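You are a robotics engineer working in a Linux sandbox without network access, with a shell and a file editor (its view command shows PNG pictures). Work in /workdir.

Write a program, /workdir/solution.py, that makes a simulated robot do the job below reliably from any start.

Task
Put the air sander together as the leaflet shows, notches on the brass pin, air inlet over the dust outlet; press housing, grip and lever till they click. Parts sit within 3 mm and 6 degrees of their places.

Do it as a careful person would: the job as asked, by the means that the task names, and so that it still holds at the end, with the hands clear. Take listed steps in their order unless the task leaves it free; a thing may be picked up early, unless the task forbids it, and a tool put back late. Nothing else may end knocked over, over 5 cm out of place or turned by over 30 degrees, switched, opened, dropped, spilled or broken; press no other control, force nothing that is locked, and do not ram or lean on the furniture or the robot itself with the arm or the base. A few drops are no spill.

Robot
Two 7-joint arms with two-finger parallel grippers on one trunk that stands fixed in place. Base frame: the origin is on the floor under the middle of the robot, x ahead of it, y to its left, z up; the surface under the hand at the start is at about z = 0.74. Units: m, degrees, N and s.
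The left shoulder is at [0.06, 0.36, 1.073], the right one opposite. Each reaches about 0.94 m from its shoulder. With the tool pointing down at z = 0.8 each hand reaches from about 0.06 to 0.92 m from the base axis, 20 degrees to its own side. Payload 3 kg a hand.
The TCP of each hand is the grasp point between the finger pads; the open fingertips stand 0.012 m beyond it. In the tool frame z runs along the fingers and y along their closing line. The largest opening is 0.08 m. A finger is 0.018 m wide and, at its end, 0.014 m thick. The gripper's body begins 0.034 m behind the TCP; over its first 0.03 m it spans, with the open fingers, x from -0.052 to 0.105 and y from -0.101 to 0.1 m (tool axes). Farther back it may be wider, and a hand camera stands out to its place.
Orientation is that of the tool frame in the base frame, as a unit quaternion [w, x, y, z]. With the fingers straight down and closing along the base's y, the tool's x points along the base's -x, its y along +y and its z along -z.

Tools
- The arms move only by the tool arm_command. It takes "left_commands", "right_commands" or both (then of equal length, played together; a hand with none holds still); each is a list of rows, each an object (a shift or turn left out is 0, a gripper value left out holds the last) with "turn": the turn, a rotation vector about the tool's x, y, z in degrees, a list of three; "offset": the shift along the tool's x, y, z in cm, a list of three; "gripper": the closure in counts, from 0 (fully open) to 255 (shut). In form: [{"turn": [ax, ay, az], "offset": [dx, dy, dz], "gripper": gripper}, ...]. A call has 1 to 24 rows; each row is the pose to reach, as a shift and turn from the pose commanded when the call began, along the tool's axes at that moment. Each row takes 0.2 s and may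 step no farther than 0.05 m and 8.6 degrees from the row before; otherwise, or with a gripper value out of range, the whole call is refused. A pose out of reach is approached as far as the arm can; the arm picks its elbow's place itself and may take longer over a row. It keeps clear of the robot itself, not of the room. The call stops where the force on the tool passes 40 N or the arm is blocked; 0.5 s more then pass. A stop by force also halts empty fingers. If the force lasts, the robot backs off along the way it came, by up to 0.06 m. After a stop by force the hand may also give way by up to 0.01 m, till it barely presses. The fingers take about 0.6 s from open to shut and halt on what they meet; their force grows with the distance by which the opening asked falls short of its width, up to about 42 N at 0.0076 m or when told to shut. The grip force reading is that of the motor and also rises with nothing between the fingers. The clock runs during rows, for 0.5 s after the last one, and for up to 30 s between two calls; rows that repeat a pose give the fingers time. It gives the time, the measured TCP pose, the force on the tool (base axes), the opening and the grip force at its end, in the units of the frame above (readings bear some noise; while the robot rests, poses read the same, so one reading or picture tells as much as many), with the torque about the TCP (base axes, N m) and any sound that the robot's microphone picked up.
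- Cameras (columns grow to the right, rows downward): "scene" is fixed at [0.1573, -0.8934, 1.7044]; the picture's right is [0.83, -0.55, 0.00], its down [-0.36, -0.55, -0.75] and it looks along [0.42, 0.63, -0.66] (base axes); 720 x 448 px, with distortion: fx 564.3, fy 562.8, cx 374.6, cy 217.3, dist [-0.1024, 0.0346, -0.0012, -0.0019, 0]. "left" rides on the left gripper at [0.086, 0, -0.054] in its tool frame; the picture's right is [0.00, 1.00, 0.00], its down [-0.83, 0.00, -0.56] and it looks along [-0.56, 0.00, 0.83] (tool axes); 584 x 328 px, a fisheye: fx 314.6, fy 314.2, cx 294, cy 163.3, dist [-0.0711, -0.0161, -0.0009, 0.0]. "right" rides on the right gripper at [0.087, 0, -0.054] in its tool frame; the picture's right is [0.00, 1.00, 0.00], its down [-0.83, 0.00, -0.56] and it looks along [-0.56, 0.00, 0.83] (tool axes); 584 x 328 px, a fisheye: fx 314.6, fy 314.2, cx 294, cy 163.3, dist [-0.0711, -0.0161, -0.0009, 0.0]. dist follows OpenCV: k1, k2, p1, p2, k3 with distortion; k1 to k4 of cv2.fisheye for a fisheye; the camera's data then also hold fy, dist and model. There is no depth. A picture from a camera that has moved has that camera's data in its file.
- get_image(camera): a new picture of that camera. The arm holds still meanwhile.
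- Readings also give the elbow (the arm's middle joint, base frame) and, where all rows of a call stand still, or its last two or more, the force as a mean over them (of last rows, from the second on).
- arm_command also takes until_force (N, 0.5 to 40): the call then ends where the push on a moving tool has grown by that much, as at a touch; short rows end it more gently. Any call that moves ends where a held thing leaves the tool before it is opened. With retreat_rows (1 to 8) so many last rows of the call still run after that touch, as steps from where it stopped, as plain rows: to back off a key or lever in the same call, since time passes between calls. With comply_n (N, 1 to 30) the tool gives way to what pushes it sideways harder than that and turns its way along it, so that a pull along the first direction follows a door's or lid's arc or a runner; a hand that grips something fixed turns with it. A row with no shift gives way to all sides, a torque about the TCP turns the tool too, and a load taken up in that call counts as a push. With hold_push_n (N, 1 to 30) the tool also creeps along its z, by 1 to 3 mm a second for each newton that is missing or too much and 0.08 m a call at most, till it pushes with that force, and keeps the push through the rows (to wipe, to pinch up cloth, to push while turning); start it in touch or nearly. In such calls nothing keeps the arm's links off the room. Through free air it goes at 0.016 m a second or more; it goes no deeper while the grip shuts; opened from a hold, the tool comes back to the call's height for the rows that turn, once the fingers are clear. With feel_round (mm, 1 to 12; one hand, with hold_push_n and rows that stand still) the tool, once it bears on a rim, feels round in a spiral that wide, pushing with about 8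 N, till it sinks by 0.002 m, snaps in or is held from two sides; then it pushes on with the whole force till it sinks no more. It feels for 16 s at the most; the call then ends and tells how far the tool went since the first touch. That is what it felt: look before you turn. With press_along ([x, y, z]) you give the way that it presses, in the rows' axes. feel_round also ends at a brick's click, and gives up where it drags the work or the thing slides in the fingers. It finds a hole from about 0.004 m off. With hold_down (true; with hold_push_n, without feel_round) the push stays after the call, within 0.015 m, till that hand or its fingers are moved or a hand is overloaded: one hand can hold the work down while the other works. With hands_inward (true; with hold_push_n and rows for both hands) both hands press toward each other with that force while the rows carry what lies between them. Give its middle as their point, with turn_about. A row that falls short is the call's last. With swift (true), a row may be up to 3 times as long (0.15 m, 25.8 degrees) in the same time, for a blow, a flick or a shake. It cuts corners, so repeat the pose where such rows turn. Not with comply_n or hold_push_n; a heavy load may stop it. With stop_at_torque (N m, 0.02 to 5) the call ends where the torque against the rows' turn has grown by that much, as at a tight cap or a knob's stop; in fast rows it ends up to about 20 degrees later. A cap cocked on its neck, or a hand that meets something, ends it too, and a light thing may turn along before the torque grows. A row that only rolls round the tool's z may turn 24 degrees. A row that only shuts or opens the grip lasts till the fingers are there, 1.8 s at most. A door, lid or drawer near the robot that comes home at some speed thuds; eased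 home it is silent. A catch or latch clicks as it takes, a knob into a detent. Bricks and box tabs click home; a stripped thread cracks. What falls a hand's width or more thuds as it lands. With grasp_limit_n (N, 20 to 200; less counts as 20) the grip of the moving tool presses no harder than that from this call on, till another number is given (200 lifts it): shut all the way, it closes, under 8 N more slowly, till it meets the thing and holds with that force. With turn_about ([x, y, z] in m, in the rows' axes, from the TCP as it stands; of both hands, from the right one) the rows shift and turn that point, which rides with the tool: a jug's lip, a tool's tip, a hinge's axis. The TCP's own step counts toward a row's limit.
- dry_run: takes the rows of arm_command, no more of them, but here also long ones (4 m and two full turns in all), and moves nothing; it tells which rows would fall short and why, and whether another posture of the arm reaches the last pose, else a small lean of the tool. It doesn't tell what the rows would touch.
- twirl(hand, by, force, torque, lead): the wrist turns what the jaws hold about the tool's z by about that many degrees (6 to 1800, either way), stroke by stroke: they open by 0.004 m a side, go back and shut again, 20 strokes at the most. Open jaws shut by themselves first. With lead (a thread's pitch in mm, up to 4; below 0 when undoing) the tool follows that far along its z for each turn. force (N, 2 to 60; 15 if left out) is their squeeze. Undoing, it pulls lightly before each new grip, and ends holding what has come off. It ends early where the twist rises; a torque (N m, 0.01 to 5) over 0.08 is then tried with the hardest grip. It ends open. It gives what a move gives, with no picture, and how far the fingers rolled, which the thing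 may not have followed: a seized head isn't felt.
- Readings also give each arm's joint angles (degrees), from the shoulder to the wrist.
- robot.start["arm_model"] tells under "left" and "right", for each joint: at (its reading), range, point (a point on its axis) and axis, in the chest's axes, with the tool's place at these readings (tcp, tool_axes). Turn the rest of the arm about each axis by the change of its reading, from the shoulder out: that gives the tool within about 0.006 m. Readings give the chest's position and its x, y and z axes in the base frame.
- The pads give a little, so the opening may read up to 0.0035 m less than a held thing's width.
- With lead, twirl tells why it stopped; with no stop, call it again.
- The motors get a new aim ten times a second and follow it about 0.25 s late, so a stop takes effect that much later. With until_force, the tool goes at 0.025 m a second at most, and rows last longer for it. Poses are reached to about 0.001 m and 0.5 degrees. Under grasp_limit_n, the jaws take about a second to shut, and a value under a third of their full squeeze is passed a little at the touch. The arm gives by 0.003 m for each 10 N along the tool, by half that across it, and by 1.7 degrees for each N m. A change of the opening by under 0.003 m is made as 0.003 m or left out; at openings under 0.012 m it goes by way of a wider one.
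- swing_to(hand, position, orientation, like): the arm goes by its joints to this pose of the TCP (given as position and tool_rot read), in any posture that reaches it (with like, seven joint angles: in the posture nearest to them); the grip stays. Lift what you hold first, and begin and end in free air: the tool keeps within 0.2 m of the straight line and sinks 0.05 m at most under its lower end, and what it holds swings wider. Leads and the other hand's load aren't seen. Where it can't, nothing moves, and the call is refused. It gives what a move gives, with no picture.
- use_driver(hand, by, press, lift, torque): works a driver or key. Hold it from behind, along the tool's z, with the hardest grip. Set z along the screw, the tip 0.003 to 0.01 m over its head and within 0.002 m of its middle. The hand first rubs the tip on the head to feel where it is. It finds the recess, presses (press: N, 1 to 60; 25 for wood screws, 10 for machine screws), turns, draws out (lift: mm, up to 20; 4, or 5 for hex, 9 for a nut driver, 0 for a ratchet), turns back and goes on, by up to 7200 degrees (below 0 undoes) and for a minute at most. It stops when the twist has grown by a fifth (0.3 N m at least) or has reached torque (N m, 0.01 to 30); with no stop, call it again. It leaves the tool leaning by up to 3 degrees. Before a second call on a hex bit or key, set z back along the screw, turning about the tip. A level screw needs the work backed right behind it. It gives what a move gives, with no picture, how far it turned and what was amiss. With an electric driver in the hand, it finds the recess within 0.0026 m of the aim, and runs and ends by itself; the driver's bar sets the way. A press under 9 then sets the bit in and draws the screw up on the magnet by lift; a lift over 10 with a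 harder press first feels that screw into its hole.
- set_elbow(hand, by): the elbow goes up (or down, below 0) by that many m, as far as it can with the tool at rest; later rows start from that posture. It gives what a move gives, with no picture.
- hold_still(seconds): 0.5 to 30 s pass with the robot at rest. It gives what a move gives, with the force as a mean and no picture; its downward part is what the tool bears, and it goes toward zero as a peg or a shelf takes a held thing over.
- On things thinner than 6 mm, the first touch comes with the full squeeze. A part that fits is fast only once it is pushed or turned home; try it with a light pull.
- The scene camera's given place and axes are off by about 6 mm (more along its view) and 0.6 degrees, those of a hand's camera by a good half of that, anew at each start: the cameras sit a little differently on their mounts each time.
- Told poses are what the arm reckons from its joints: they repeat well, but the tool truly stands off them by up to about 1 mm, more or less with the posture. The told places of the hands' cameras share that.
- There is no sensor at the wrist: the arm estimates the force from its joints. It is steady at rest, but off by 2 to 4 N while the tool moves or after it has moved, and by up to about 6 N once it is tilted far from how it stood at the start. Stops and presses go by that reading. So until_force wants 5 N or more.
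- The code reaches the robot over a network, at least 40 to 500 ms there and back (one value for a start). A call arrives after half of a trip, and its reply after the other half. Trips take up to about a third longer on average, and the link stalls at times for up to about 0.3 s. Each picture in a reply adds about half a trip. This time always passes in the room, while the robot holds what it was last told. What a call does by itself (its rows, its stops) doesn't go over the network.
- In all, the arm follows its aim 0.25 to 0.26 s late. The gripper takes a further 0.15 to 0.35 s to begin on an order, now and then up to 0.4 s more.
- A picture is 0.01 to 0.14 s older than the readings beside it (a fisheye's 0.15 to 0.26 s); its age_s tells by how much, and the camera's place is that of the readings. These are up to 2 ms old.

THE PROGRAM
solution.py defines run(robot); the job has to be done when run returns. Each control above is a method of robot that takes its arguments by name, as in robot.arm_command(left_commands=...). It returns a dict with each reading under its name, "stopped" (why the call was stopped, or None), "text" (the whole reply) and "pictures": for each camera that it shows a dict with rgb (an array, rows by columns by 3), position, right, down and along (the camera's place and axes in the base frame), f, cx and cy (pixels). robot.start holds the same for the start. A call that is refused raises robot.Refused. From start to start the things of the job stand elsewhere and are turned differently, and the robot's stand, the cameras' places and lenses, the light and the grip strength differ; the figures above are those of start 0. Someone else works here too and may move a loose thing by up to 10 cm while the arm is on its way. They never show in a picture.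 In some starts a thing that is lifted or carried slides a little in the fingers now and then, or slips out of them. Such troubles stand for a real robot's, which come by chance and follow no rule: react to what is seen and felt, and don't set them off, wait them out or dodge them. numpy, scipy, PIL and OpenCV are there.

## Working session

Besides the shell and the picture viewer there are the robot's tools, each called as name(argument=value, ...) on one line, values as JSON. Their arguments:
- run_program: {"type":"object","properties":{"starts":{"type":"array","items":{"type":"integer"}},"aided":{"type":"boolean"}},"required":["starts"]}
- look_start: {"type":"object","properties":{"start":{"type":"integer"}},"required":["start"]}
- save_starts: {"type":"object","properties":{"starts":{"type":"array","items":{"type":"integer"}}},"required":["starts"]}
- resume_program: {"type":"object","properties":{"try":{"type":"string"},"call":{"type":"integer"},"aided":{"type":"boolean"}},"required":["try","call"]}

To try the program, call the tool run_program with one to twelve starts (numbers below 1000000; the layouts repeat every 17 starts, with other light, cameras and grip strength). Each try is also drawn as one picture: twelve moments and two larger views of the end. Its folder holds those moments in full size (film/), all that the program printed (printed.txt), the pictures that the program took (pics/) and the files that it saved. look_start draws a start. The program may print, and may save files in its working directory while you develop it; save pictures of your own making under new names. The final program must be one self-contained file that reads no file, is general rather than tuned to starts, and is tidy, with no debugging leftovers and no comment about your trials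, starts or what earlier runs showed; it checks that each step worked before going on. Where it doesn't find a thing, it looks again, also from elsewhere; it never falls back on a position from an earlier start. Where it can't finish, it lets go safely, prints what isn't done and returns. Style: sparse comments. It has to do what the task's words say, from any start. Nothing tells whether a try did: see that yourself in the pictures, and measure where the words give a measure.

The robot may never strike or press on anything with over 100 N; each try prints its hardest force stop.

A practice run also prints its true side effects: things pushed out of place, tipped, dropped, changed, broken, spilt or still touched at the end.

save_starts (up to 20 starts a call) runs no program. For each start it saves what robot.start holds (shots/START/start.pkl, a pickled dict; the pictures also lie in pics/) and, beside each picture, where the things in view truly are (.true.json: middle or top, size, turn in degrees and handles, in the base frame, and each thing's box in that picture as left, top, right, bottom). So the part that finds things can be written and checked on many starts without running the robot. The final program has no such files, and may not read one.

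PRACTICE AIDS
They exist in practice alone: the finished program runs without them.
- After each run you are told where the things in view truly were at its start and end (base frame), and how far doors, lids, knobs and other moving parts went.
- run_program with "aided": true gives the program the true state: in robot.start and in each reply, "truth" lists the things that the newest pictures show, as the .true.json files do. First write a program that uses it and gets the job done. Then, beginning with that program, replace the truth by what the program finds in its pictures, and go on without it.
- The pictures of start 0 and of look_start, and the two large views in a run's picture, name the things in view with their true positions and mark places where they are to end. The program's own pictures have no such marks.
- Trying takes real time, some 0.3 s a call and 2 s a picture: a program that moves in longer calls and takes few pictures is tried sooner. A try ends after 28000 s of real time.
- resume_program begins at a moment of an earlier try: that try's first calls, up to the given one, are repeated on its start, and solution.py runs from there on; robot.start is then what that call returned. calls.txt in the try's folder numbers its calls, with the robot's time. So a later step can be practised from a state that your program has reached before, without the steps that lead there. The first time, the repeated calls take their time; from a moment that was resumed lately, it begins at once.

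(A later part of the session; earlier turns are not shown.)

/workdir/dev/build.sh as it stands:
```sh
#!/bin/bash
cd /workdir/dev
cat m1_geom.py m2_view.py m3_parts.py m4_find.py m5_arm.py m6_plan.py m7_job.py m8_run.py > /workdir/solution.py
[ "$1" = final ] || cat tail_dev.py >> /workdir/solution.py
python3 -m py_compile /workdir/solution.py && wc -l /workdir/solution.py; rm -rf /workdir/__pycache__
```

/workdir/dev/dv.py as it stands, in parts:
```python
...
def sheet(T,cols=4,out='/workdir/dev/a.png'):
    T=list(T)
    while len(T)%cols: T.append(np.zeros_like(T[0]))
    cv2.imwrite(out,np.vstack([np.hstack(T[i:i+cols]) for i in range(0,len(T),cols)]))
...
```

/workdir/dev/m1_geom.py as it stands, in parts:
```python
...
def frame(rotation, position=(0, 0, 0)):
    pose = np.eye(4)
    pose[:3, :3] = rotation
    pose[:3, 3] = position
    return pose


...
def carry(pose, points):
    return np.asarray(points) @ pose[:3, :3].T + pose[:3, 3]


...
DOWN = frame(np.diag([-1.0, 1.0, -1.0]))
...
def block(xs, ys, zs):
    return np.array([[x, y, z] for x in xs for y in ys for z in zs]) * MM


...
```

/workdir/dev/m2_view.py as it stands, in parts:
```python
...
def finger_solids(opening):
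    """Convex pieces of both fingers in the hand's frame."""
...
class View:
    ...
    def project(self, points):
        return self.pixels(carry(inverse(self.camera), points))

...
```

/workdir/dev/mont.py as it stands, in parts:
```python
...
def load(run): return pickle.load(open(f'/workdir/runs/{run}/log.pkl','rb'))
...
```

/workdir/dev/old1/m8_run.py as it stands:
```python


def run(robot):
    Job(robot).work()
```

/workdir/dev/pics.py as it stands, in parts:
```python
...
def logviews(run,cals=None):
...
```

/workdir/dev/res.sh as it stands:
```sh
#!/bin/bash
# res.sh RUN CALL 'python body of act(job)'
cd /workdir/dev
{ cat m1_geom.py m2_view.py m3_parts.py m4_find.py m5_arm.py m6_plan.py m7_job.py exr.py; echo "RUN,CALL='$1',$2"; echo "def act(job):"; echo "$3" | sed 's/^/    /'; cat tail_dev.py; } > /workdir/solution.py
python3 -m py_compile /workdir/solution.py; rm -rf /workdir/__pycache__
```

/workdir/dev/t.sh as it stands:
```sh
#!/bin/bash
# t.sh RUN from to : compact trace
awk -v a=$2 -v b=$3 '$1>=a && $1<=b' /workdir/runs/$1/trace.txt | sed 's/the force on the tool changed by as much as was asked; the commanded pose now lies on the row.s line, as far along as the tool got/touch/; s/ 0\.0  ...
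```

```bash
cd /workdir/dev; sed -n 331,780p m7_job.py; cat m8_run.py
```

```text
    def calibrate(self, arm):
        """Finds how the camera sits on the hand, and the bench's height, from views all round the base."""
        views, poses = [], []
        middle = shift(*place_of(self.base)) @ turn(easy_yaw(arm.side, raised(self.base, 130)))
        for yaw, ahead, up, pitch in ((0, 0, 210, 0), (-120, 0, 135, 0), (-60, 0, 135, 0), (-40, -40, 150, -25),
                                      (0, 0, 135, 0), (40, 30, 150, 20), (60, -40, 150, -25), (120, 0, 135, 0)):
            pose = middle @ turn(yaw) @ shift(ahead * MM, 0, up * MM) @ turn(0, pitch)
            if reaches(arm.side, pose) and clearance(pose, 80, self.obstacles()) > 15:
                if views:
                    arm.swing(pose)
                self.travel(arm, pose)
                views.append(arm.look())
                guess = sweep(views[-1], bare_base_edges, self.base, 12, step=2)
                found, share = fit(bare_base_edges, guess, views[-1:], (5, 5, 5, 1, 1, 0))
                if share < 0.5:
                    raise Trouble('the base is not where it was')
                poses.append(found)
        if len(views) < 4:
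            raise Trouble('there is no room to look at the base')
        yaws = range(0, 360, 3)
        yaw = yaws[np.argmax([sum(contrast(view, pointer_edges, pose @ turn(yaw))[0] for view, pose in zip(views, poses))
                              for yaw in yaws])]
        base, share = calibrate_camera(views, [pose @ turn(yaw) for pose in poses], self.base @ turn(yaw))
        if share < 0.7:
            arm.mounting[:] = 0
            raise Trouble('the views of the base do not agree')
        arm.set_height_error(base[2, 3] - TABLE)
        self.base = on_table('base', base[:2, 3], heading(base))

    def locate_base(self, view, hidden=()):
        """Refines the base's pose from a view; tells whether it is about where it was thought to be."""
        hidden = [*hidden, *self.stack_solids()]
        for span in (0, 9):
            guess = sweep(view, base_edges, self.base, span, step=1.5, hidden=hidden)
            pose, share = fit(base_edges, guess, [view], (3, 3, 0, 0, 0, 1), (6, 3, 2), hidden)
            if share > 0.7:
                self.base = pose
                return True
        return False

    def find_base(self, arm):
        """Looks for the base from above and from several sides, after it has moved."""
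        for _, view in self.views_of(place_of(self.base), 250, [arm]):
            hidden = arm.load.solids(view.hand) if arm.load else []
            for _, pose, _ in merge(detect(view, ('base',), hidden))[:1]:
                self.base = pose
                if self.locate_base(view, hidden) and contrast(view, outlet_edges, self.base, hidden=hidden)[0] > 0.6:
                    return
        raise Trouble('the base cannot be found')


# ---------------------------------------------------------------- the job

class Job(Bench):
    def __init__(self, robot):
        super().__init__(robot)
        self.brought = False
        self.last_seen = None
        self.drawn = 0.0

    def best_grip(self, thing, grips, step=None, without=()):
        """The easiest of these grips, as (arm, grip with its whole cost), or None; a step's seat has to be in reach too."""
        points = self.obstacles((thing, *without))
        snug = thing.kind in ('vane', 'stand') or thing.askew
        if self.on_sander(thing.pose) and not snug:
            points = np.vstack([self.furniture, carry(self.base, SHAFT[48:])])
        points = points[np.linalg.norm(points[:, :2] - thing.pose[:2, 3], axis=1) < 0.26]
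        gaps, least, best = {}, math.inf, None
        for grip, arm in itertools.product(grips, self.arms):
            hand = thing.pose @ grip.pick
            if scrapes(hand, grip.opening):
                continue
            placing = self.base @ step.seat @ turn(grip.twirl) @ inverse(grip.held) if step else None
            cost = grip.cost + arm.strain(hand) + 1.5 * arm.parked + (arm.strain(placing) if step else 0)
            if cost < least:
                key = grip.pick.tobytes()
                if key not in gaps:
                    gaps[key] = clearance(hand, grip.opening, points, grip.width if snug else None)
                cost += crowding(gaps[key])
            if cost < least and step:
                cost += crowding(clearance(placing, 80, self.furniture))
            if cost < least:
                least, best = cost, (arm, grip._replace(cost=cost))
        return best

    def way_to_take(self, thing, step, without=()):
        """The arm and grip that bring a part nearer to its seat, or None."""
        if thing.askew:
            grips = vane_pinches(to_pass=True) if thing.kind == 'vane' else grips_to_shift(thing.kind, thing.pose)
            return self.best_grip(thing, grips, without=without)
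        return self.best_grip(thing, grips_to_fit(step, self.pocket_of(thing) is not None), step, without)

    def make_way(self, thing, step):
        """Moves what is in the way of a part, or else the part, to where the hand has room."""
        shifting = list(grips_to_shift(thing.kind, thing.pose))
        others = sorted((other for other in self.loose if other is not thing and not self.on_stand(other)),
                        key=lambda other: apart(other.pose, thing.pose) - HEIGHTS[other.kind] * MM)[:3]
        way = self.best_grip(thing, shifting)
        if way is None:
            thing.put_off += 1
            for count, other in itertools.product((1, 3), others):
                without = (other, *others[1:count])
                if self.best_grip(thing, shifting, without=without) or self.way_to_take(thing, step, without):
                    break
            else:
                if thing.put_off > 1:
                    self.survey()
                raise Trouble(f'the {thing.kind} cannot be reached')
            if not self.inspect(other):
                return
            thing = other
            way = self.best_grip(thing, grips_to_shift(thing.kind, thing.pose))
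            if way is None:
                raise Trouble(f'the {thing.kind} cannot be moved out of the way')
        self.pick(thing, *way)
        self.put_aside(way[0])

    def hardship(self, stand, step):
        """How hard the vanes on the stand would be to take if it stood in this pose."""
        present, total = self.stand, 0.0
        self.move_stand(stand)
        for thing in filter(self.on_stand, self.loose):
            way = self.way_to_take(thing, step)
            total += min(way[1].cost, 40) if way else 40 if self.best_grip(thing, vane_pinches()) else 80
        self.move_stand(present)
        return total

    def draw_stand(self, step):
        """Slides the vane stand a little toward the robot if that gives the hand room; tells whether it did."""
        toward = -math.copysign(1, self.stand[0, 1])
        beside = self.loose_solids(list(filter(self.on_stand, self.loose))) + self.sander_solids()
        x, y, _ = carry(inverse(self.stand), np.vstack([self.furniture, *beside])).T / MM
        room = min([32 - self.drawn, *(toward * y[(np.abs(x) < 108) & (toward * y > 0)] - 28)])
        distance = min([0, *np.arange(room, 6, -6)],
                       key=lambda mm: self.hardship(self.stand @ shift(0, toward * mm * MM), step) + 10 * (mm > 0) + mm / 10)
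        stand = Thing('stand', self.stand)
        way = self.best_grip(stand, stand_pinches())
        if not distance or way is None:
            return False
        arm, grip = way
        held = self.grasp(stand, arm, grip)
        self.drawn += distance
        arm.glide(shift(*stand.pose[:3, 1] * toward * distance * MM) @ arm.aim, 3, until_force=15)
        pose = arm.pose @ held
        self.move_stand(on_table('stand', pose[:2, 3], heading(pose)))
        arm.set_opening(grip.opening)
        arm.move(arm.aim @ shift(z=55 * MM), 10)
        return True

    def grasp(self, thing, arm, grip):
        """Closes the fingers on a thing after a last look at it; gives its pose in the hand."""
        kind = thing.kind
        self.travel(arm, thing.pose @ grip.pick @ shift(z=55 * MM), grip.opening)
        view = arm.look()
        if thing.askew or not self.on_sander(thing.pose):
            pose, share = settle(kind, thing.pose, view, 6 if kind == 'vane' else 3)
            if share < 0.6 or apart(pose, thing.pose) > 7 * MM:
                arm.snags.append(arm.aim)
                thing.suspected = kind == 'vane'
                raise Trouble(f'the {kind} is not where it was')
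            thing.pose = pose if self.pocket_of(thing) is None else vane_foot(pose, view)
        hand = thing.pose @ grip.pick
        # For a vane that lies flat the fingertips go down till they touch.
        flat = kind == 'vane' and abs(grip.pick[1, 2]) > 0.7
        arm.snags.append(hand)
        arm.move(hand @ shift(z=26 * MM), 10)
        arm.home_in(hand @ shift(z=20 * MM), (0.4, 0.4))
        if arm.lower(hand @ shift(z=-2.5 * MM * flat), 1.0 if flat else 2.5, 7, hand[:3, 2]) > (4.5 if flat else 1.5):
            raise Trouble(f'the hand met something on its way to the {kind}')
        held = inverse(arm.pose) @ hand @ grip.held
        held[1, 3] = grip.held[1, 3]
        self.close_on(arm, kind, grip)
        arm.snags.pop()
        return held

    def close_on(self, arm, kind, grip):
        # The palm grip is soft, so it gets only a light squeeze.
        arm.set_opening(54 if kind == 'grip' else 0)
        if abs(arm.opening / MM - grip.width) > {'vane': 1.2, 'grip': 4.0}.get(kind, 3.0):
            arm.set_opening(grip.opening)
            raise Trouble(f'the fingers missed the {kind}')
        for each in self.arms:
            each.clicked = False

    def pick(self, thing, arm, grip):
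        arm.load = Load(thing.kind, self.grasp(thing, arm, grip), grip)
        if thing in self.loose:
            self.loose.remove(thing)
        if thing.kind != 'vane' and not thing.askew:
            arm.load.learn(arm.look())
        arm.move(raised(arm.aim, 60) if self.on_sander(thing.pose) else arm.aim @ shift(z=40 * MM), 6)

    def let_go(self, arm, play=12):
        load, arm.load = arm.load, None
        arm.set_opening(load.width + play)
        arm.move(arm.aim @ shift(z=55 * MM), 10)

    def put_aside(self, arm):
        """Sets what the hand holds down on open mat, where it is easy to take again."""
        kind, held = arm.load.kind, arm.load.held
        step = next(step for step in STEPS[len(self.stack):] if step.kind == kind)
        rest, points = setting_down(kind, held), self.obstacles()
        tall = points[points[:, 2] > TABLE + (0 if kind == 'housing' else 40) * MM]
        options = []
        for spot in self.spots:
            room = np.linalg.norm(points[:, :2] - spot, axis=1).min() / MM - (70 if kind in ('housing', 'lever') else 30)
            far = min(np.linalg.norm(tall[:, :2] - spot, axis=1).min() / MM, 200)
            for yaw in range(0, 360, 45) if room > 25 else ():
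                pose = shift(*spot, TABLE) @ turn(yaw) @ rest
                hand = pose @ inverse(held)
                outlying = (max(0, np.linalg.norm(spot - SHOULDERS[arm.side][:2]) - 0.65) + max(0, 0.42 - spot[0])
                            + max(0, abs(spot[1]) - 0.45))
                options.append((max(arm.strain(hand), arm.strain(hand @ shift(z=55 * MM))) + (200 - far) / 15
                                + max(0, 70 - room) / 15 + apart(hand, arm.aim) / 0.1 + 30 * outlying, pose, hand))
        options = sorted((option for option in options if option[0] < math.inf), key=lambda option: option[0])
        options = [option[1:] for option in options[:200] if clearance(option[2], 80, points) > 15]
        if not options:
            raise Trouble(f'there is no room to put the {kind} down')

        def lying(pose):
            return Thing(kind, pose if kind == 'vane' else on_table(kind, pose[:2, 3], heading(pose)), staged=True)

        pose, hand = next((option for option in options if self.way_to_take(lying(option[0]), step)), options[0])
        self.travel(arm, raised(hand, 15))
        arm.lower(raised(hand, -5), 1.0, 6)
        self.loose.append(lying(pose))
        self.let_go(arm, 24)

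    def hand_over(self, giver, step):
        """Passes a vane that is pinched at one end to the other hand, which takes the free end by its faces."""
        taker = next(arm for arm in self.arms if arm is not giver)
        station = shift(0.45, 0, TABLE + 0.27) @ turn(0, 0, 45 if giver.side == 'left' else -45)
        self.travel(giver, max((station @ turn(spin) @ inverse(giver.load.held) for spin in range(0, 360, 90)),
                               key=lambda pose: pose[2, 2]))
        vane = giver.pose @ giver.load.held
        grip = min((grip for grip in grips_to_fit(step) if lean(grip.pick) < 1 and (vane @ grip.pick)[::2, 0].sum() > 0),
                   key=lambda grip: grip.cost + taker.strain(self.base @ step.seat @ turn(grip.twirl) @ inverse(grip.held)))
        hand = vane @ grip.pick
        self.cross(taker, hand @ shift(z=150 * MM))
        try:
            taker.move(hand @ shift(z=25 * MM), 15, 20)
            taker.home_in(hand @ shift(z=12 * MM), (0.4, 0.4))
            if taker.lower(hand, 1.5, 7, hand[:3, 2]) > 2:
                raise Trouble('the hands met in passing the vane')
            held = inverse(taker.pose) @ vane
            self.close_on(taker, 'vane', grip)
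            taker.load, giver.load = Load('vane', shift(held[0, 3], 0, held[2, 3]), grip), None
            giver.set_opening(30)
        finally:
            taker.move(taker.aim @ shift(z=100 * MM), 10)
        return taker, grip

    def aim_point(self, arm, step, twirl):
        """Where the held part has to go, from a view taken just above the sander."""
        load = arm.load
        # A lever that points at the camera hides what is below it.
        asides = (70, -70, 70, -70) if step.kind == 'lever' and load.held[0, 0] > 0 else (0, 0, 50, -50)
        for aside in asides:
            above = raised(self.base @ step.seat @ turn(twirl) @ inverse(load.held), step.entry + 45) @ shift(0, aside * MM)
            if not reaches(arm.side, above) or clearance(above, 80, self.furniture) < 2:
                continue
            self.travel(arm, above)
            view = arm.look()
            load.follow(view)
            hidden = load.solids(view.hand)
            if not self.locate_base(view, hidden):
                self.find_base(arm)
            elif step.kind not in CARRIERS or self.refit(CARRIERS[step.kind], view, hidden):
                return self.seat_of(step) @ turn(twirl)
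        raise Trouble(f'the seat of the {step.name} is out of sight or out of reach')

    def index_of(self, kind):
        return next(index for index, step in enumerate(STEPS) if step.kind == kind)

    def seat_of(self, step):
        if step.kind not in CARRIERS:
            return self.base @ step.seat
        index = self.index_of(CARRIERS[step.kind])
        return self.base @ self.stack[index][1] @ inverse(STEPS[index].seat) @ step.seat

    def refit(self, kind, view, hidden=()):
        """Measures a fitted part anew; tells whether it could be seen."""
        index = self.index_of(kind)
        hidden = [*hidden, *(self.posts(75) if kind == 'rotor' else ())]
        pose, share = fit(EDGES[kind], self.base @ self.stack[index][1], [view], (1, 1, 0, 0, 0, 3), (4, 3, 2), hidden)
        if share > 0.5:
            self.stack[index] = (kind, inverse(self.base) @ pose)
        return share > 0.5

    def align_rotor(self, arm):
        """Turns the rotor back to its place by the held vane, which is engaged in it."""
        index = self.index_of('rotor')
        yaw = heading(self.stack[index][1])
        if abs(yaw) > 3:
            arm.glide(self.base @ turn(-yaw) @ inverse(self.base) @ arm.aim, 1, until_force=10)
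            self.stack[index] = ('rotor', STEPS[index].seat)

    def insert(self, arm, step, twirl):
        """Lowers the held part onto its seat; where it catches, aims anew a little to the side."""
        if step.kind == 'vane':
            tolerance, force, offsets = (0.5, 0.12), 7, [(0, 0), (0.3, 0), (0.9, 0.35), (-0.6, -0.35)]
        else:
            tolerance, force, offsets = (0.25, 0.25), 13, [(0, 0), (0, 0), (0.7, 0), (-0.7, 0), (0, 0.7), (0, -0.7)]
        for x, y in offsets:
            hand = self.aim_point(arm, step, twirl) @ turn(-twirl) @ shift(x * MM, y * MM) @ turn(twirl) @ inverse(arm.load.held)
            if apart(arm.aim, hand) > 20 * MM:
                arm.move(raised(hand, step.entry + 45), 20)
            arm.move(raised(hand, step.entry + 9), 10)
            arm.home_in(raised(hand, step.entry + 2), tolerance)
            left = arm.lower(raised(hand, step.release), 1.0 if step.entry < 30 else 1.5, force) + step.release
            if left < (step.release + 3 if step.kind == 'vane' else max(step.proud, step.release + 2.5)):
                if step.kind == 'vane':
                    self.align_rotor(arm)
                return self.let_go(arm)
            arm.move(raised(arm.aim, step.entry + 6 - left), 4)
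            if not arm.load.steady:
                break
        raise Trouble(f'the {step.name} does not go on')

    def on_axis(self, step, view):
        """The pose in which a view shows this step's part on its seat or above it, or None."""
        if step.kind == 'vane':
            self.refit('rotor', view)
            return self.seat_of(step) if in_slot(view, self.seat_of(step), self.posts(75)) else None
        shape, seat = partial(fitted_edges, step.kind, not self.stack), self.seat_of(step)
        yaws = {'rotor': range(-36, 36, 6), 'housing': range(-20, 21, 5)}.get(step.kind, (0,))
        shifts = np.mgrid[-1:2, -1:2, 0:step.entry + 3].reshape(3, -1).T * MM
        hidden = [] if step.kind in PRESSED else self.posts(min(PIN_TOP, step.seat[2, 3] / MM + HEIGHTS[step.kind]))
        scores = np.array([contrast(view, shape, seat @ turn(yaw), shifts, hidden) for yaw in yaws])
        which, where = np.unravel_index((scores - 0.05 * (shifts[:, 2] > 2 * MM)).argmax(), scores.shape)
        tilt = 0.5 if shifts[where, 2] < 3 * MM else 4
        pose, share = fit(shape, shift(*shifts[where]) @ seat @ turn(yaws[which]), [view], (0.6, 0.6, 3, tilt, tilt, 3),
                          (6, 4, 3, 2), hidden)
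        return pose if share > 0.62 else None

    def examine(self, step):
        """The pose of this step's part if it is on the sander, from up to three views."""
        near = [arm for arm in self.arms if apart(arm.aim, self.seat_of(step)) < 30 * MM and lean(arm.aim) < 10
                and 60 * MM < arm.aim[2, 3] - self.seat_of(step)[2, 3] < 0.14]
        others = self.views_of(place_of(self.seat_of(step)), 90 + HEIGHTS[step.kind], tried=[arm.aim for arm in near])
        for arm, view in itertools.islice(itertools.chain(((arm, arm.look()) for arm in near), others), 3):
            if not self.locate_base(view):
                self.find_base(arm)
            elif (pose := self.on_axis(step, view)) is not None:
                return pose
        return None

    def is_on(self, step, pose):
        off = inverse(self.seat_of(step)) @ pose
        turned = abs(heading(off)) > 3 and step.kind in ('rotor', 'housing')
        return off[2, 3] < (step.proud + (step.kind in PRESSED)) * MM and not turned

    def press(self, step):
        """Presses a part home with the fingertips; on the bearing they straddle the shaft."""
        top = shift(*carry(self.seat_of(step), UP * (HEIGHTS[step.kind] + 12) * MM))
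        options = [(arm, top @ turn(yaw)) for arm in self.arms for yaw in (heading(arm.aim), *range(0, 360, 45))]
        arm, top = min(options, key=lambda option: option[0].strain(option[1]) + 2 * option[0].parked
                       + angle_between(option[0].aim, option[1]) / 45 + crowding(clearance(option[1], 12, self.furniture)))
        self.travel(arm, raised(top, 25), 13 if step.kind == 'bearing' else 0)

        def clicked():
            return any(each.clicked for each in self.arms)

        left = arm.lower(raised(top, -4), 1.5, 6) - 4
        for force in (30,) if step.kind == 'bearing' else (18, 28, 36):
            if left < step.proud + 2 and not (clicked() and left < 1.5):
                left = arm.lower(raised(top, -15), 1.0, force) - 15
        arm.move(raised(top, 45), 10)
        if left > 2.2 or not (clicked() or step.kind == 'bearing'):
            raise Trouble(f'the {step.name} has not gone home')

    def advance(self, step):
        """Does the next thing that this step needs; tells whether its part is now fitted."""
        pose = self.examine(step) if self.brought else None
        if pose is not None and self.is_on(step, pose):
            if step.kind in PRESSED:
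                self.press(step)
            self.stack.append((step.kind, step.seat))
            return True
        if pose is None and self.brought:
            self.brought = False
            if self.missing(step.kind) > 0:
                self.search(step.kind, self.last_seen)
        thing = self.find(step.kind) if pose is None else Thing(step.kind, pose)
        way = self.way_to_take(thing, step)
        if step.kind == 'vane' and (way is None or way[1].cost > 15) and self.on_stand(thing) and self.draw_stand(step):
            return False
        if way is None:
            self.make_way(thing, step)
            return False
        arm, grip = way
        self.pick(thing, arm, grip)
        if thing.askew:
            if step.kind != 'vane':
                self.put_aside(arm)
                return False
            arm, grip = self.hand_over(arm, step)
        self.brought, self.last_seen = True, place_of(self.base)
        self.insert(arm, step, grip.twirl)
        return False

    def prepare(self):
        views = self.survey()
        if self.base is None:
            raise Trouble('the base cannot be found')
        for arm in self.arms:
            if not arm.mounting.any():
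                self.calibrate(arm)
        self.map_bench(views)
        return True

    def empty_hands(self):
        for arm in self.arms:
            if arm.load:
                self.put_aside(arm)

    def persist(self, action, tries):
        """Repeats an action, from whatever state the last try left, until it tells that it is done."""
        self.brought, searched = False, False
        for _ in range(tries):
            try:
                self.empty_hands()
                if action():
                    return
            except Missing:
                if searched:
                    raise
                self.brought, self.last_seen, self.duds, searched = True, place_of(self.base), [], True
            except Dropped as trouble:
                print(trouble)
                self.brought, self.last_seen = True, trouble.place
            except Trouble as trouble:
                print(trouble)
        raise Trouble('it has not worked after many tries')

    def work(self):
        self.persist(self.prepare, 4)
        for step in STEPS:
            self.persist(partial(self.advance, step), 20)

    def withdraw(self):
        """Sets down whatever is held and takes the hands clear."""
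        for action in (self.empty_hands, *(partial(self.park, arm) for arm in self.arms)):
            for _ in range(2):
                try:
                    action()
                    break
                except Trouble as trouble:
                    print(trouble)


def run(robot):
    job = Job(robot)
    try:
        job.work()
    except (Trouble, robot.Refused) as trouble:
        print(trouble)
    job.withdraw()
    undone = [step.name for step in STEPS[len(job.stack):]]
    print('not fitted: ' + ', '.join(undone) if undone else 'the sander is assembled')
```

```bash
cd /workdir/dev; ./res.sh 018_start0 81 "$(cat ex9.txt)"; cat exr.py; cat chaos.py; cat chaos.sh
```

```text
def restore(robot):
    L=pickle.load(open(f'/workdir/runs/{RUN}/log.pkl','rb'));P=[l for l in L if l['kind']=='pic']
    robot.n=CALL;job=Job(robot);last=[l for l in P if l['n']<=CALL][-1]
    for arm in job.arms:
        l=[l for l in P if l['cam']==arm.side and l['dz']][-1];arm.mounting[:]=l['mounting'];arm.set_height_error(l['dz'])
        robot.log.append(dict(l,n=0,tag='old'))
    job.base,job.stack,job.stand=last['base'],list(last['stack']),last['stand']
    S=[l for l in P if l['tag']=='prepare/survey'];robot.log+=S
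    A={a.side:a for a in job.arms}
    V=[View(l['pic'],np.array(l['state'][l['cam']+'_position']),l['state'][l['cam']+'_opening'],A[l['cam']].mounting) for l in S]
    first=[l for l in P if l['n']>S[-1]['n'] and l['loose']][0];robot.log.append(first)
    job.loose=[Thing(k,p) for k,p in first['loose']];job.map_bench(V);job.surveys=1
    job.loose=[Thing(k,p) for k,p in last['loose']]
    return job

def finish(job,upto=99):
    try:
        for step in STEPS[len(job.stack):upto]: job.persist(partial(job.advance, step), 20)
    except Trouble as trouble: print(trouble)
    print('stack',len(job.stack))

def run(robot):
    job=restore(robot);act(job)

# ---- drop tests: the fingers are opened on purpose on the way
ODDS={'lever':.75,'housing':.6,'grip':.6,'cylinder':.5,'rotor':.5,'plate':.25,'bearing':.4,'vane':.15}
DROPS={}
_swing=Arm.swing
def swing(self,target):
    job=JOB[0]
    if 'rng' not in DROPS: DROPS['rng']=np.random.default_rng(int(abs(job.arms[0].mounting[0])*1e9)%100000+SEED) if job.arms[0].mounting.any() else None
    rng=DROPS['rng']
    if rng is None: DROPS.pop('rng')
    n=len(job.stack)
    if self.load and 'aim_point' in DEPTH and DROPS.get(n,0)<2 and apart(self.aim,target)>.03 and rng.random()<ODDS[self.load.kind]:
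        DROPS[n]=DROPS.get(n,0)+1
        poses=self.line(target,25);k=int(rng.integers(0,len(poses)));load=self.load;self.load=None
        a=max(0,k-3)
        if a: _swing(self,poses[a-1])
        rows=[]
        for i,pose in enumerate(poses[a:k+4]):
            step=DOWN@inverse(self.aim)@pose@DOWN
            rows.append({'offset':(100*place_of(step)).tolist(),'turn':Rotation.from_matrix(step[:3,:3]).as_rotvec(degrees=True).tolist()})
            if a+i>=k-1: rows[-1]['gripper']=int(255*(1-min(80,load.width+14)/80))
        self.took(self.robot.arm_command(**{self.side+'_commands':rows}),poses[a:k+4][-1])
        self.set_opening(min(80,load.width+14))
        note('CHAOS drop',load.kind,show(poses[k]));print('test drop:',load.kind)
        raise Dropped(load.kind,place_of(self.pose))
    _swing(self,target)
Arm.swing=swing
#!/bin/bash
cd /workdir/dev; ./build.sh; echo "SEED=$1" >> /workdir/solution.py; cat chaos.py >> /workdir/solution.py; [ -n "$2" ] && echo "ODDS.update($2)" >> /workdir/solution.py; python3 -m py_compile /workdir/solution.py; rm -rf /workdir/__pycache__
```

resume_program(try="018_start0", call=81, aided=true)

```text
start 0: the program ran to its end; ended at 457 s after 165 calls; force stops 1, the hardest at 40 N; side effects: none; picture: runs/021_start0/film.png
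truly, at the start (base frame, m): sander base middle [0.656, -0.051, 0.788], turned -99.0 degrees; end plate middle [0.563, 0.099, 0.745], turned -100.0 degrees; end plate middle [0.541, 0.342, 0.745], turned 62.0 degrees; motor cylinder middle [0.654, 0.23, 0.753], turned -79.0 degrees; slotted rotor middle [0.746, 0.102, 0.753], turned -36.0 degrees; rotor vane middle [0.789, -0.114, 0.759], turned -89.0 degrees; rotor vane middle [0.79, -0.154, 0.759], turned -89.0 degrees; rotor vane middle [0.791, -0.194, 0.759], turned -89.0 degrees; rotor vane middle [0.792, -0.234, 0.759], turned -89.0 degrees; rotor vane middle [0.792, -0.274, 0.759], turned -89.0 degrees; ball bearing middle [0.737, 0.24, 0.744], turned 42.0 degrees; sander housing middle [0.502, -0.186, 0.774], turned 83.0 degrees; palm grip middle [0.802, 0.321, 0.749], turned 60.0 degrees; throttle lever middle [0.832, -0.37, 0.746], turned 162.0 degrees; lever rest middle [0.7, -0.285, 0.747], turned -90.0 degrees; vane stand middle [0.791, -0.194, 0.747], turned -89.0 degrees
truly, at the end (base frame, m): sander base middle [0.656, -0.051, 0.788], turned -99.0 degrees; end plate middle [0.563, 0.099, 0.745], turned -100.0 degrees; end plate middle [0.541, 0.342, 0.745], turned 62.0 degrees; motor cylinder middle [0.654, 0.23, 0.753], turned -79.0 degrees; slotted rotor middle [0.746, 0.102, 0.753], turned -36.0 degrees; rotor vane middle [0.789, -0.114, 0.759], turned -89.0 degrees; rotor vane middle [0.79, -0.154, 0.759], turned -89.0 degrees; rotor vane middle [0.791, -0.194, 0.759], turned -89.0 degrees; rotor vane middle [0.792, -0.234, 0.759], turned -89.0 degrees; rotor vane middle [0.792, -0.274, 0.759], turned -89.0 degrees; ball bearing middle [0.737, 0.24, 0.744], turned 42.0 degrees; sander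 housing middle [0.502, -0.186, 0.774], turned 83.0 degrees; palm grip middle [0.802, 0.321, 0.749], turned 60.0 degrees; throttle lever middle [0.832, -0.37, 0.746], turned 162.0 degrees
[450.30 60.00 970.22 | -0.0 -0.2 0.2]
[450.20 59.90 970.12 | -89.8 0.0 -0.2]
[450.00 59.50 969.92 | 180.0 0.0 -0.2]
[450.30 59.60 969.82 | 89.8 -0.0 -0.2]
[450.20 59.70 970.32 | -45.0 0.0 0.1]
[450.20 79.90 1029.92 | 0.2 -0.0 -89.8]
0 45 touch height 15.0 dir [ 0.71 -0.   -0.71] box 15
0 60 touch height 22.3 dir [ 0.86 -0.   -0.5 ] box 28
0 75 touch height 38.6 dir [ 0.96  0.01 -0.26] box 46
0 85 touch height 47.7 dir [ 1.    0.   -0.09] box 59
180 25 touch height 15.1 dir [-0.42 -0.   -0.91] box 15
180 40 touch height 22.7 dir [-0.64 -0.   -0.77] box 41
180 55 touch height 50.1 dir [-0.82  0.   -0.57] box 67
90 25 touch height 16.7 dir [-0.    0.42 -0.91] box 17
90 45 touch height 40.6 dir [ 0.    0.7  -0.71] box 47
45 35 touch height 18.9 dir [ 0.41  0.41 -0.82] box 34
45 55 touch height 41.3 dir [ 0.58  0.57 -0.58] box 69
135 30 touch height 18.4 dir [-0.35  0.35 -0.87] box 43
135 45 touch height 28.2 dir [-0.5   0.49 -0.71] box 79
-45 45 touch height 28.2 dir [ 0.5  -0.49 -0.71] box 52
-135 35 touch height 19.3 dir [-0.41 -0.41 -0.82] box 56
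calls 246 clock 457.1
```

```bash
cd /workdir/dev; ls ../runs/021_start0/pics | head -30; cat pics.py; ./t.sh 021_start0 80 130 150 | head -60
```

```text
123_right.json
123_right.png
127_right.json
127_right.png
132_right.json
132_right.png
137_right.json
137_right.png
142_right.json
142_right.png
150_right.json
150_right.png
import sys
from dv import *
def logviews(run,cals=None):
    L=pickle.load(open(f'/workdir/runs/{run}/log.pkl','rb'));V={}
    for l in L:
        if l['kind']=='pic' and l['cam']!='scene':
            h=l['cam'];m=l.get('mounting',np.zeros(6)) if cals is None else cals[h]
            v=View(l['pic'],np.array(l['state'][h+'_position'])-l.get('dz',0)*UP,l['state'][h+'_opening'],m);v.tag=l['tag'];v.side=h;v.n=l['n'];v.truth=l.get('truth');v.run=run
            for k in('base','stack','load','loose'): setattr(v,k,l.get(k))
            V[l['n']]=v
    return V
def crop(v,z=2,size=(320,300),centre=None,g=.75):
    c=np.array(centre if centre is not None else (294,185.));W,H=size
    M=np.array([[-z,0,W/2+z*c[0]],[0,-z,H/2+z*c[1]]])
    im=cv2.warpAffine((255*(v.image.clip(0,255)/255)**g)[...,::-1].astype(np.uint8),M,(W,H),flags=cv2.INTER_CUBIC)
    cv2.putText(im,f'{v.run[4:]} {v.n} {v.tag}',(3,13),0,.42,(255,255,0),1);return im
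def pick_views(specs):
    out=[]
    for spec in specs:
        run,sel=spec.split(':');V=logviews(run);sel=sel.split(',')
        out+=[v for n,v in V.items() if any((s.isdigit() and int(s)==n) or (not s.isdigit() and s in v.tag) for s in sel)]
    return out
if __name__=='__main__':
    z=float(sys.argv[1]);cols=int(sys.argv[2]);vs=pick_views(sys.argv[3:])
    W=1600//cols
    sheet([crop(v,z,(W,min(int(W*.95),int(328*z))),(294,164 if W*.95>=328*z else 180)) for v in vs[:24]],cols)
```

```bash
cd /workdir/dev; cat dv.py; python3 - <<'E'
from pics import *
V=logviews('021_start0')
vs=[v for n,v in V.items() if n>100]
ims=[cv2.resize((255*(v.image.clip(0,255)/255)**.6)[...,::-1].astype(np.uint8),None,fx=1.37,fy=1.37,interpolation=cv2.INTER_CUBIC) for v in vs]
sheet(ims,2)
E
```

```text
import pickle,sys,os,json
sys.path.insert(0,'/workdir/dev')
for m in ('m1_geom','m2_view','m3_parts','m4_find','m5_arm','m6_plan','m7_job'):
    if os.path.exists(f'/workdir/dev/{m}.py'): exec(compile(open(f'/workdir/dev/{m}.py').read(),m+'.py','exec'))
from scipy.optimize import least_squares
np.set_printoptions(suppress=True,linewidth=200,precision=2)
def oldcal(x):
    return np.r_[(DOWN@MOUNT)[:3,:3].T@x[:3],x[3:6]]
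def loadv(run,start):
    L=pickle.load(open(f'/workdir/runs/{run}/log.pkl','rb'));V=[]
    cal={h:oldcal(np.load(f'/workdir/dev/cal_005_start{start}_{h}.npy')) for h in HANDS}
    for l in L:
        h=l['cam']
        v=View(l['pic'],l['state'][h+'_position'],l['state'][h+'_opening'],cal[h]);v.tag=l['tag'];v.side=h;v.state=l['state'];V.append(v)
    return V
def overlay(v,items,z=3,size=None,hidden=(),label=None,g=.75):
    pts=[];allp=[]
    mask=v.unhidden(hidden,v.clear)
    for shape,pose in items:
        e,p,n=lay_over(v,shape,pose,mask)
        if len(e):
            f,w=trace(v,e,p,n,2);pts.append((p,f,w,n));allp.append(p)
    c=(np.vstack(allp).min(0)+np.vstack(allp).max(0))/2 if allp else np.array([292,164.])
    W,H=size or (480,400)
    if z is None: z=min(5,min(W/(np.ptp(np.vstack(allp)[:,0])+24),H/(np.ptp(np.vstack(allp)[:,1])+24))) if allp else 1
    M=np.array([[-z,0,W/2+z*c[0]],[0,-z,H/2+z*c[1]]])
    im=255*(v.image.clip(0,255)/255)**g;im=im*np.where(mask,1,.6)[...,None]
    im=cv2.warpAffine(im[...,::-1].astype(np.uint8),M,(W,H),flags=cv2.INTER_CUBIC)
    for p,f,w,n in pts:
        for a,b,ww,nn in zip(p,f,w,n):
            q=M@np.r_[a,1];ok=ww>.25 and abs((b-a)@nn)<1.2
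            cv2.circle(im,(int(q[0]*16),int(q[1]*16)),18,(0,255,255) if ok else (255,0,255),-1,cv2.LINE_AA,4)
    if label: cv2.putText(im,label,(3,13),0,.45,(255,255,255),1)
    return im
def sheet(T,cols=4,out='/workdir/dev/a.png'):
    T=list(T)
    while len(T)%cols: T.append(np.zeros_like(T[0]))
    cv2.imwrite(out,np.vstack([np.hstack(T[i:i+cols]) for i in range(0,len(T),cols)]))
def show(p): 
    e=Rotation.from_matrix(p[:3,:3]).as_euler('ZYX',degrees=True)
    return f'[{p[0,3]*1e3:.2f} {p[1,3]*1e3:.2f} {p[2,3]*1e3:.2f} | {e[0]:.1f} {e[1]:.1f} {e[2]:.1f}]'
def dimfit(make,dims,groups,sig=2.,reaches=(8,5,3,3,2,2,2),psig=(5,5,.3,0,0,5)):
    """make(dims)->shape ; groups: list of (pose, views[,hidden]); joint fit of dims and poses"""
    names=list(dims);d0=np.array([dims[n] for n in names],float);d=d0.copy()
    X=np.zeros((len(groups),6));ps=np.r_[np.array(psig[:3])*MM,np.radians(psig[3:])]
    for reach in reaches:
        sh=make(dict(zip(names,d)));J=[];R=[];Wt=[]
        shs=[make(dict(zip(names,d+.05*np.eye(len(d))[k]))) for k in range(len(d))]
        for gi,g in enumerate(groups):
            P=g[0]@nudge(X[gi])
            for v in g[1]:
                mask=v.unhidden(g[2],v.clear) if len(g)>2 else v.clear
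                e,p,n=lay_over(v,sh,P,mask)
                if not len(e): continue
                f,w=trace(v,e,p,n,reach);r=((p-f)*n).sum(1);j=np.zeros((len(e),len(d)+X.size))
                for k,s2 in enumerate(shs):
                    e2,p2,n2=lay_over(v,s2,P,mask)
                    i=np.linalg.norm(p[:,None]-p2,axis=2).argmin(1)
                    j[:,k]=np.clip(((p2[i]-p)*n2[i]).sum(1)/.05,-8,8)*(np.linalg.norm(p2[i]-p,axis=1)<4)*((n2[i]*n).sum(1)>.95)
                for k in range(6):
                    j[:,len(d)+6*gi+k]=((v.project(carry(g[0]@nudge(X[gi]+1e-5*np.eye(6)[k]),e[:,:3]))-p)*n).sum(1)/1e-5
                J.append(j);R.append(r);Wt.append(w)
        J=np.vstack(J);R=np.concatenate(R);Wt=np.concatenate(Wt)
        pull=np.r_[np.full(len(d),1/sig**2),np.tile(1/np.maximum(ps,1e-9)**2,len(groups))];x=np.r_[d-d0,X.ravel()];dx=np.zeros(len(x))
        for it in range(5):
            w=Wt/(1+((R+J@dx)/max(.5,reach/4))**2)
            dx=-np.linalg.solve(J.T@(J*w[:,None])+np.diag(pull),J.T@(w*R)+pull*x)
        d+=dx[:len(d)];X+=dx[len(d):].reshape(-1,6)
    print({n:round(float(a),2) for n,a in zip(names,d)},'med',np.median(abs(R)).round(2))
    P=[g[0]@nudge(x) for g,x in zip(groups,X)]
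    for p in P: print('  ',show(p))
    return make(dict(zip(names,d))),P
```

View /workdir/dev/a.png

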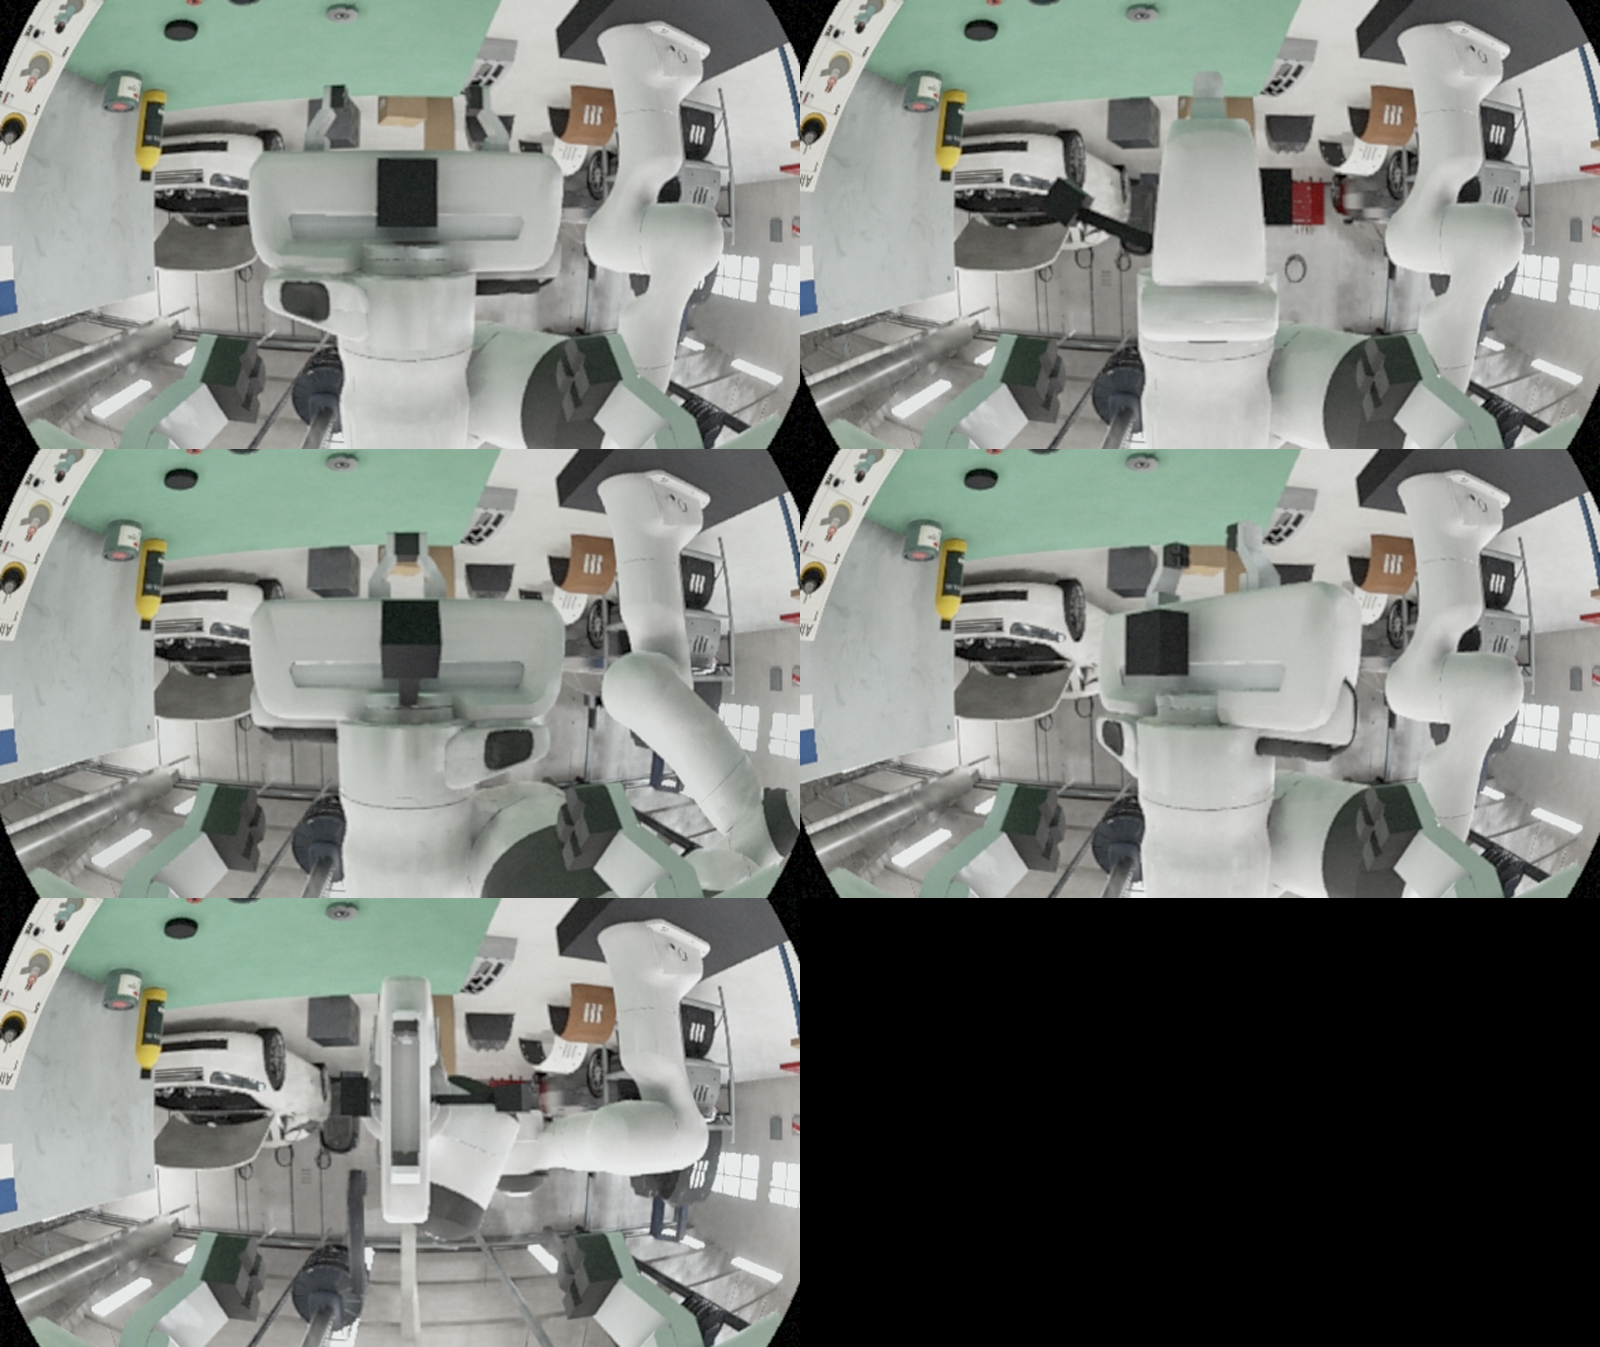

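```bash
cd /workdir/dev; cat > h2.py <<'E'
from pics import *
L=pickle.load(open('/workdir/runs/021_start0/log.pkl','rb'))
V=logviews('021_start0')
P={l['n']:l for l in L if l['kind']=='pic' and l['n']>100}
def lp(l):
    w,x,y,z=l['state']['left_tool_rot'];return frame(Rotation.from_quat([x,y,z,w]).as_matrix(),l['state']['left_position'])@DOWN
boxes=[((-18,18),(-101,101),(36,)),((-28,28),(-103,103),(100,)),((22,52),(-16,16),(50,82)),((-104,-76),(-12,12),(42,74)),((-45,45),(-90,45),(108,135))]
ims=[]
for n in (123,127,132,150,137,142):
    v=V[n];H=lp(P[n]);z=3
    c=v.project(carry(H,np.array([[0,0,.05]])))[0]
    M=np.array([[-z,0,400+z*c[0]],[0,-z,250+z*c[1]]])
    im=cv2.warpAffine((255*(v.image.clip(0,255)/255)**.6)[...,::-1].astype(np.uint8),M,(800,500),flags=cv2.INTER_CUBIC)
    for xs,ys,zs in boxes:
        pts=block(xs,ys,zs)
        for i in range(len(pts)):
            for j in range(i):
                if (np.abs(pts[i]-pts[j])>1e-6).sum()==1:
                    q=v.project(carry(H,np.linspace(pts[i],pts[j],12)));q=q@M[:,:2].T+M[:,2]
                    cv2.polylines(im,[(q*16).astype(np.int32)],False,(0,0,255),1,cv2.LINE_AA,4)
    op=P[n]['state']['left_opening']
    for s in finger_solids(op):
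        q=v.project(carry(H,s));q=q@M[:,:2].T+M[:,2];cv2.polylines(im,[cv2.convexHull((q*16).astype(np.int32))],True,(255,0,0),1,cv2.LINE_AA,4)
    ims.append(im)
sheet(ims,2)
E
python3 h2.py
```

```text
Traceback (most recent call last):
  File "/workdir/dev/h2.py", line 10, in <module>
    v=V[n];H=lp(P[n]);z=3
      ~^^^
KeyError: 123
```

View /workdir/dev/a.png

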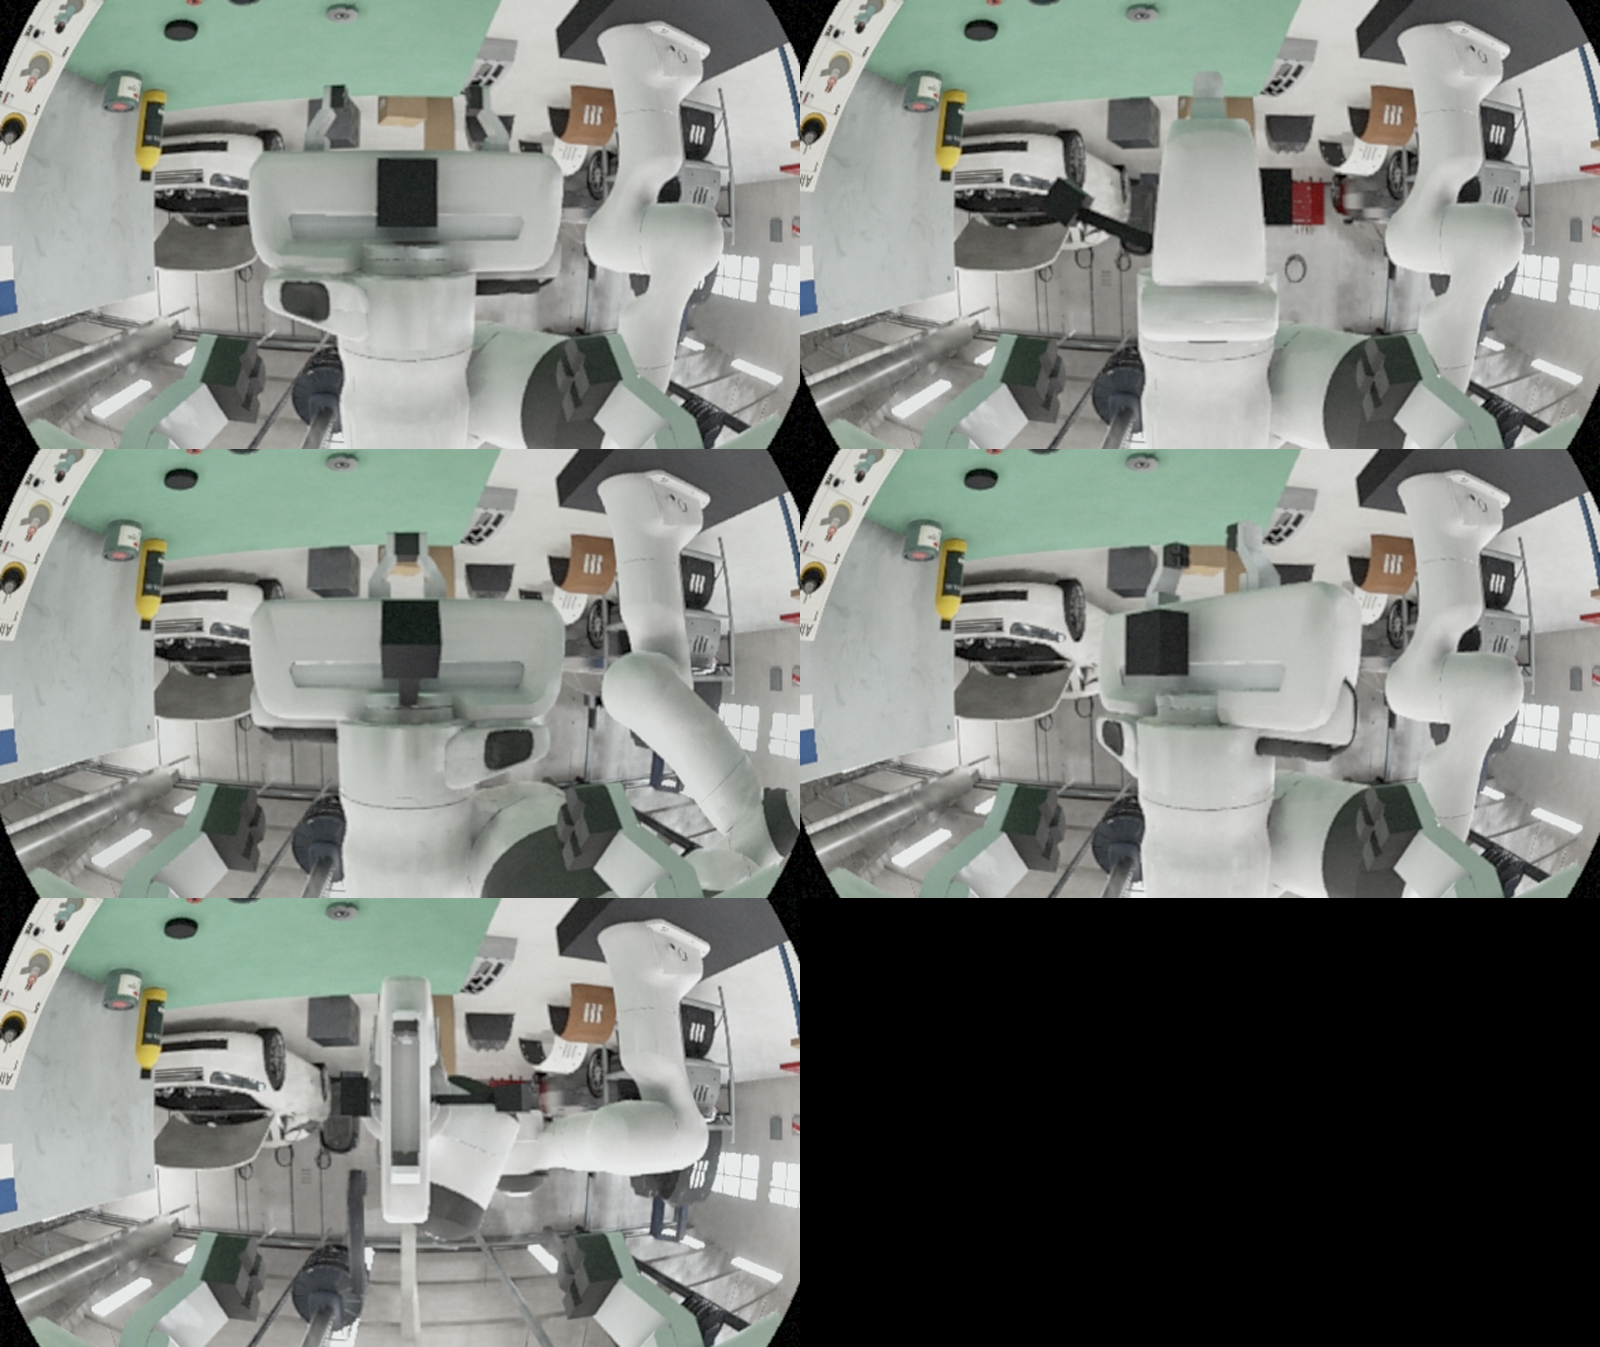

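```bash
cd /workdir/dev; sed -i "s/l\['n'\]>100/l['n']>82/; s/for n in (123,127,132,150,137,142):/for n in list(P)[-6:]:/" h2.py; python3 h2.py
```

```text
(no output)
```

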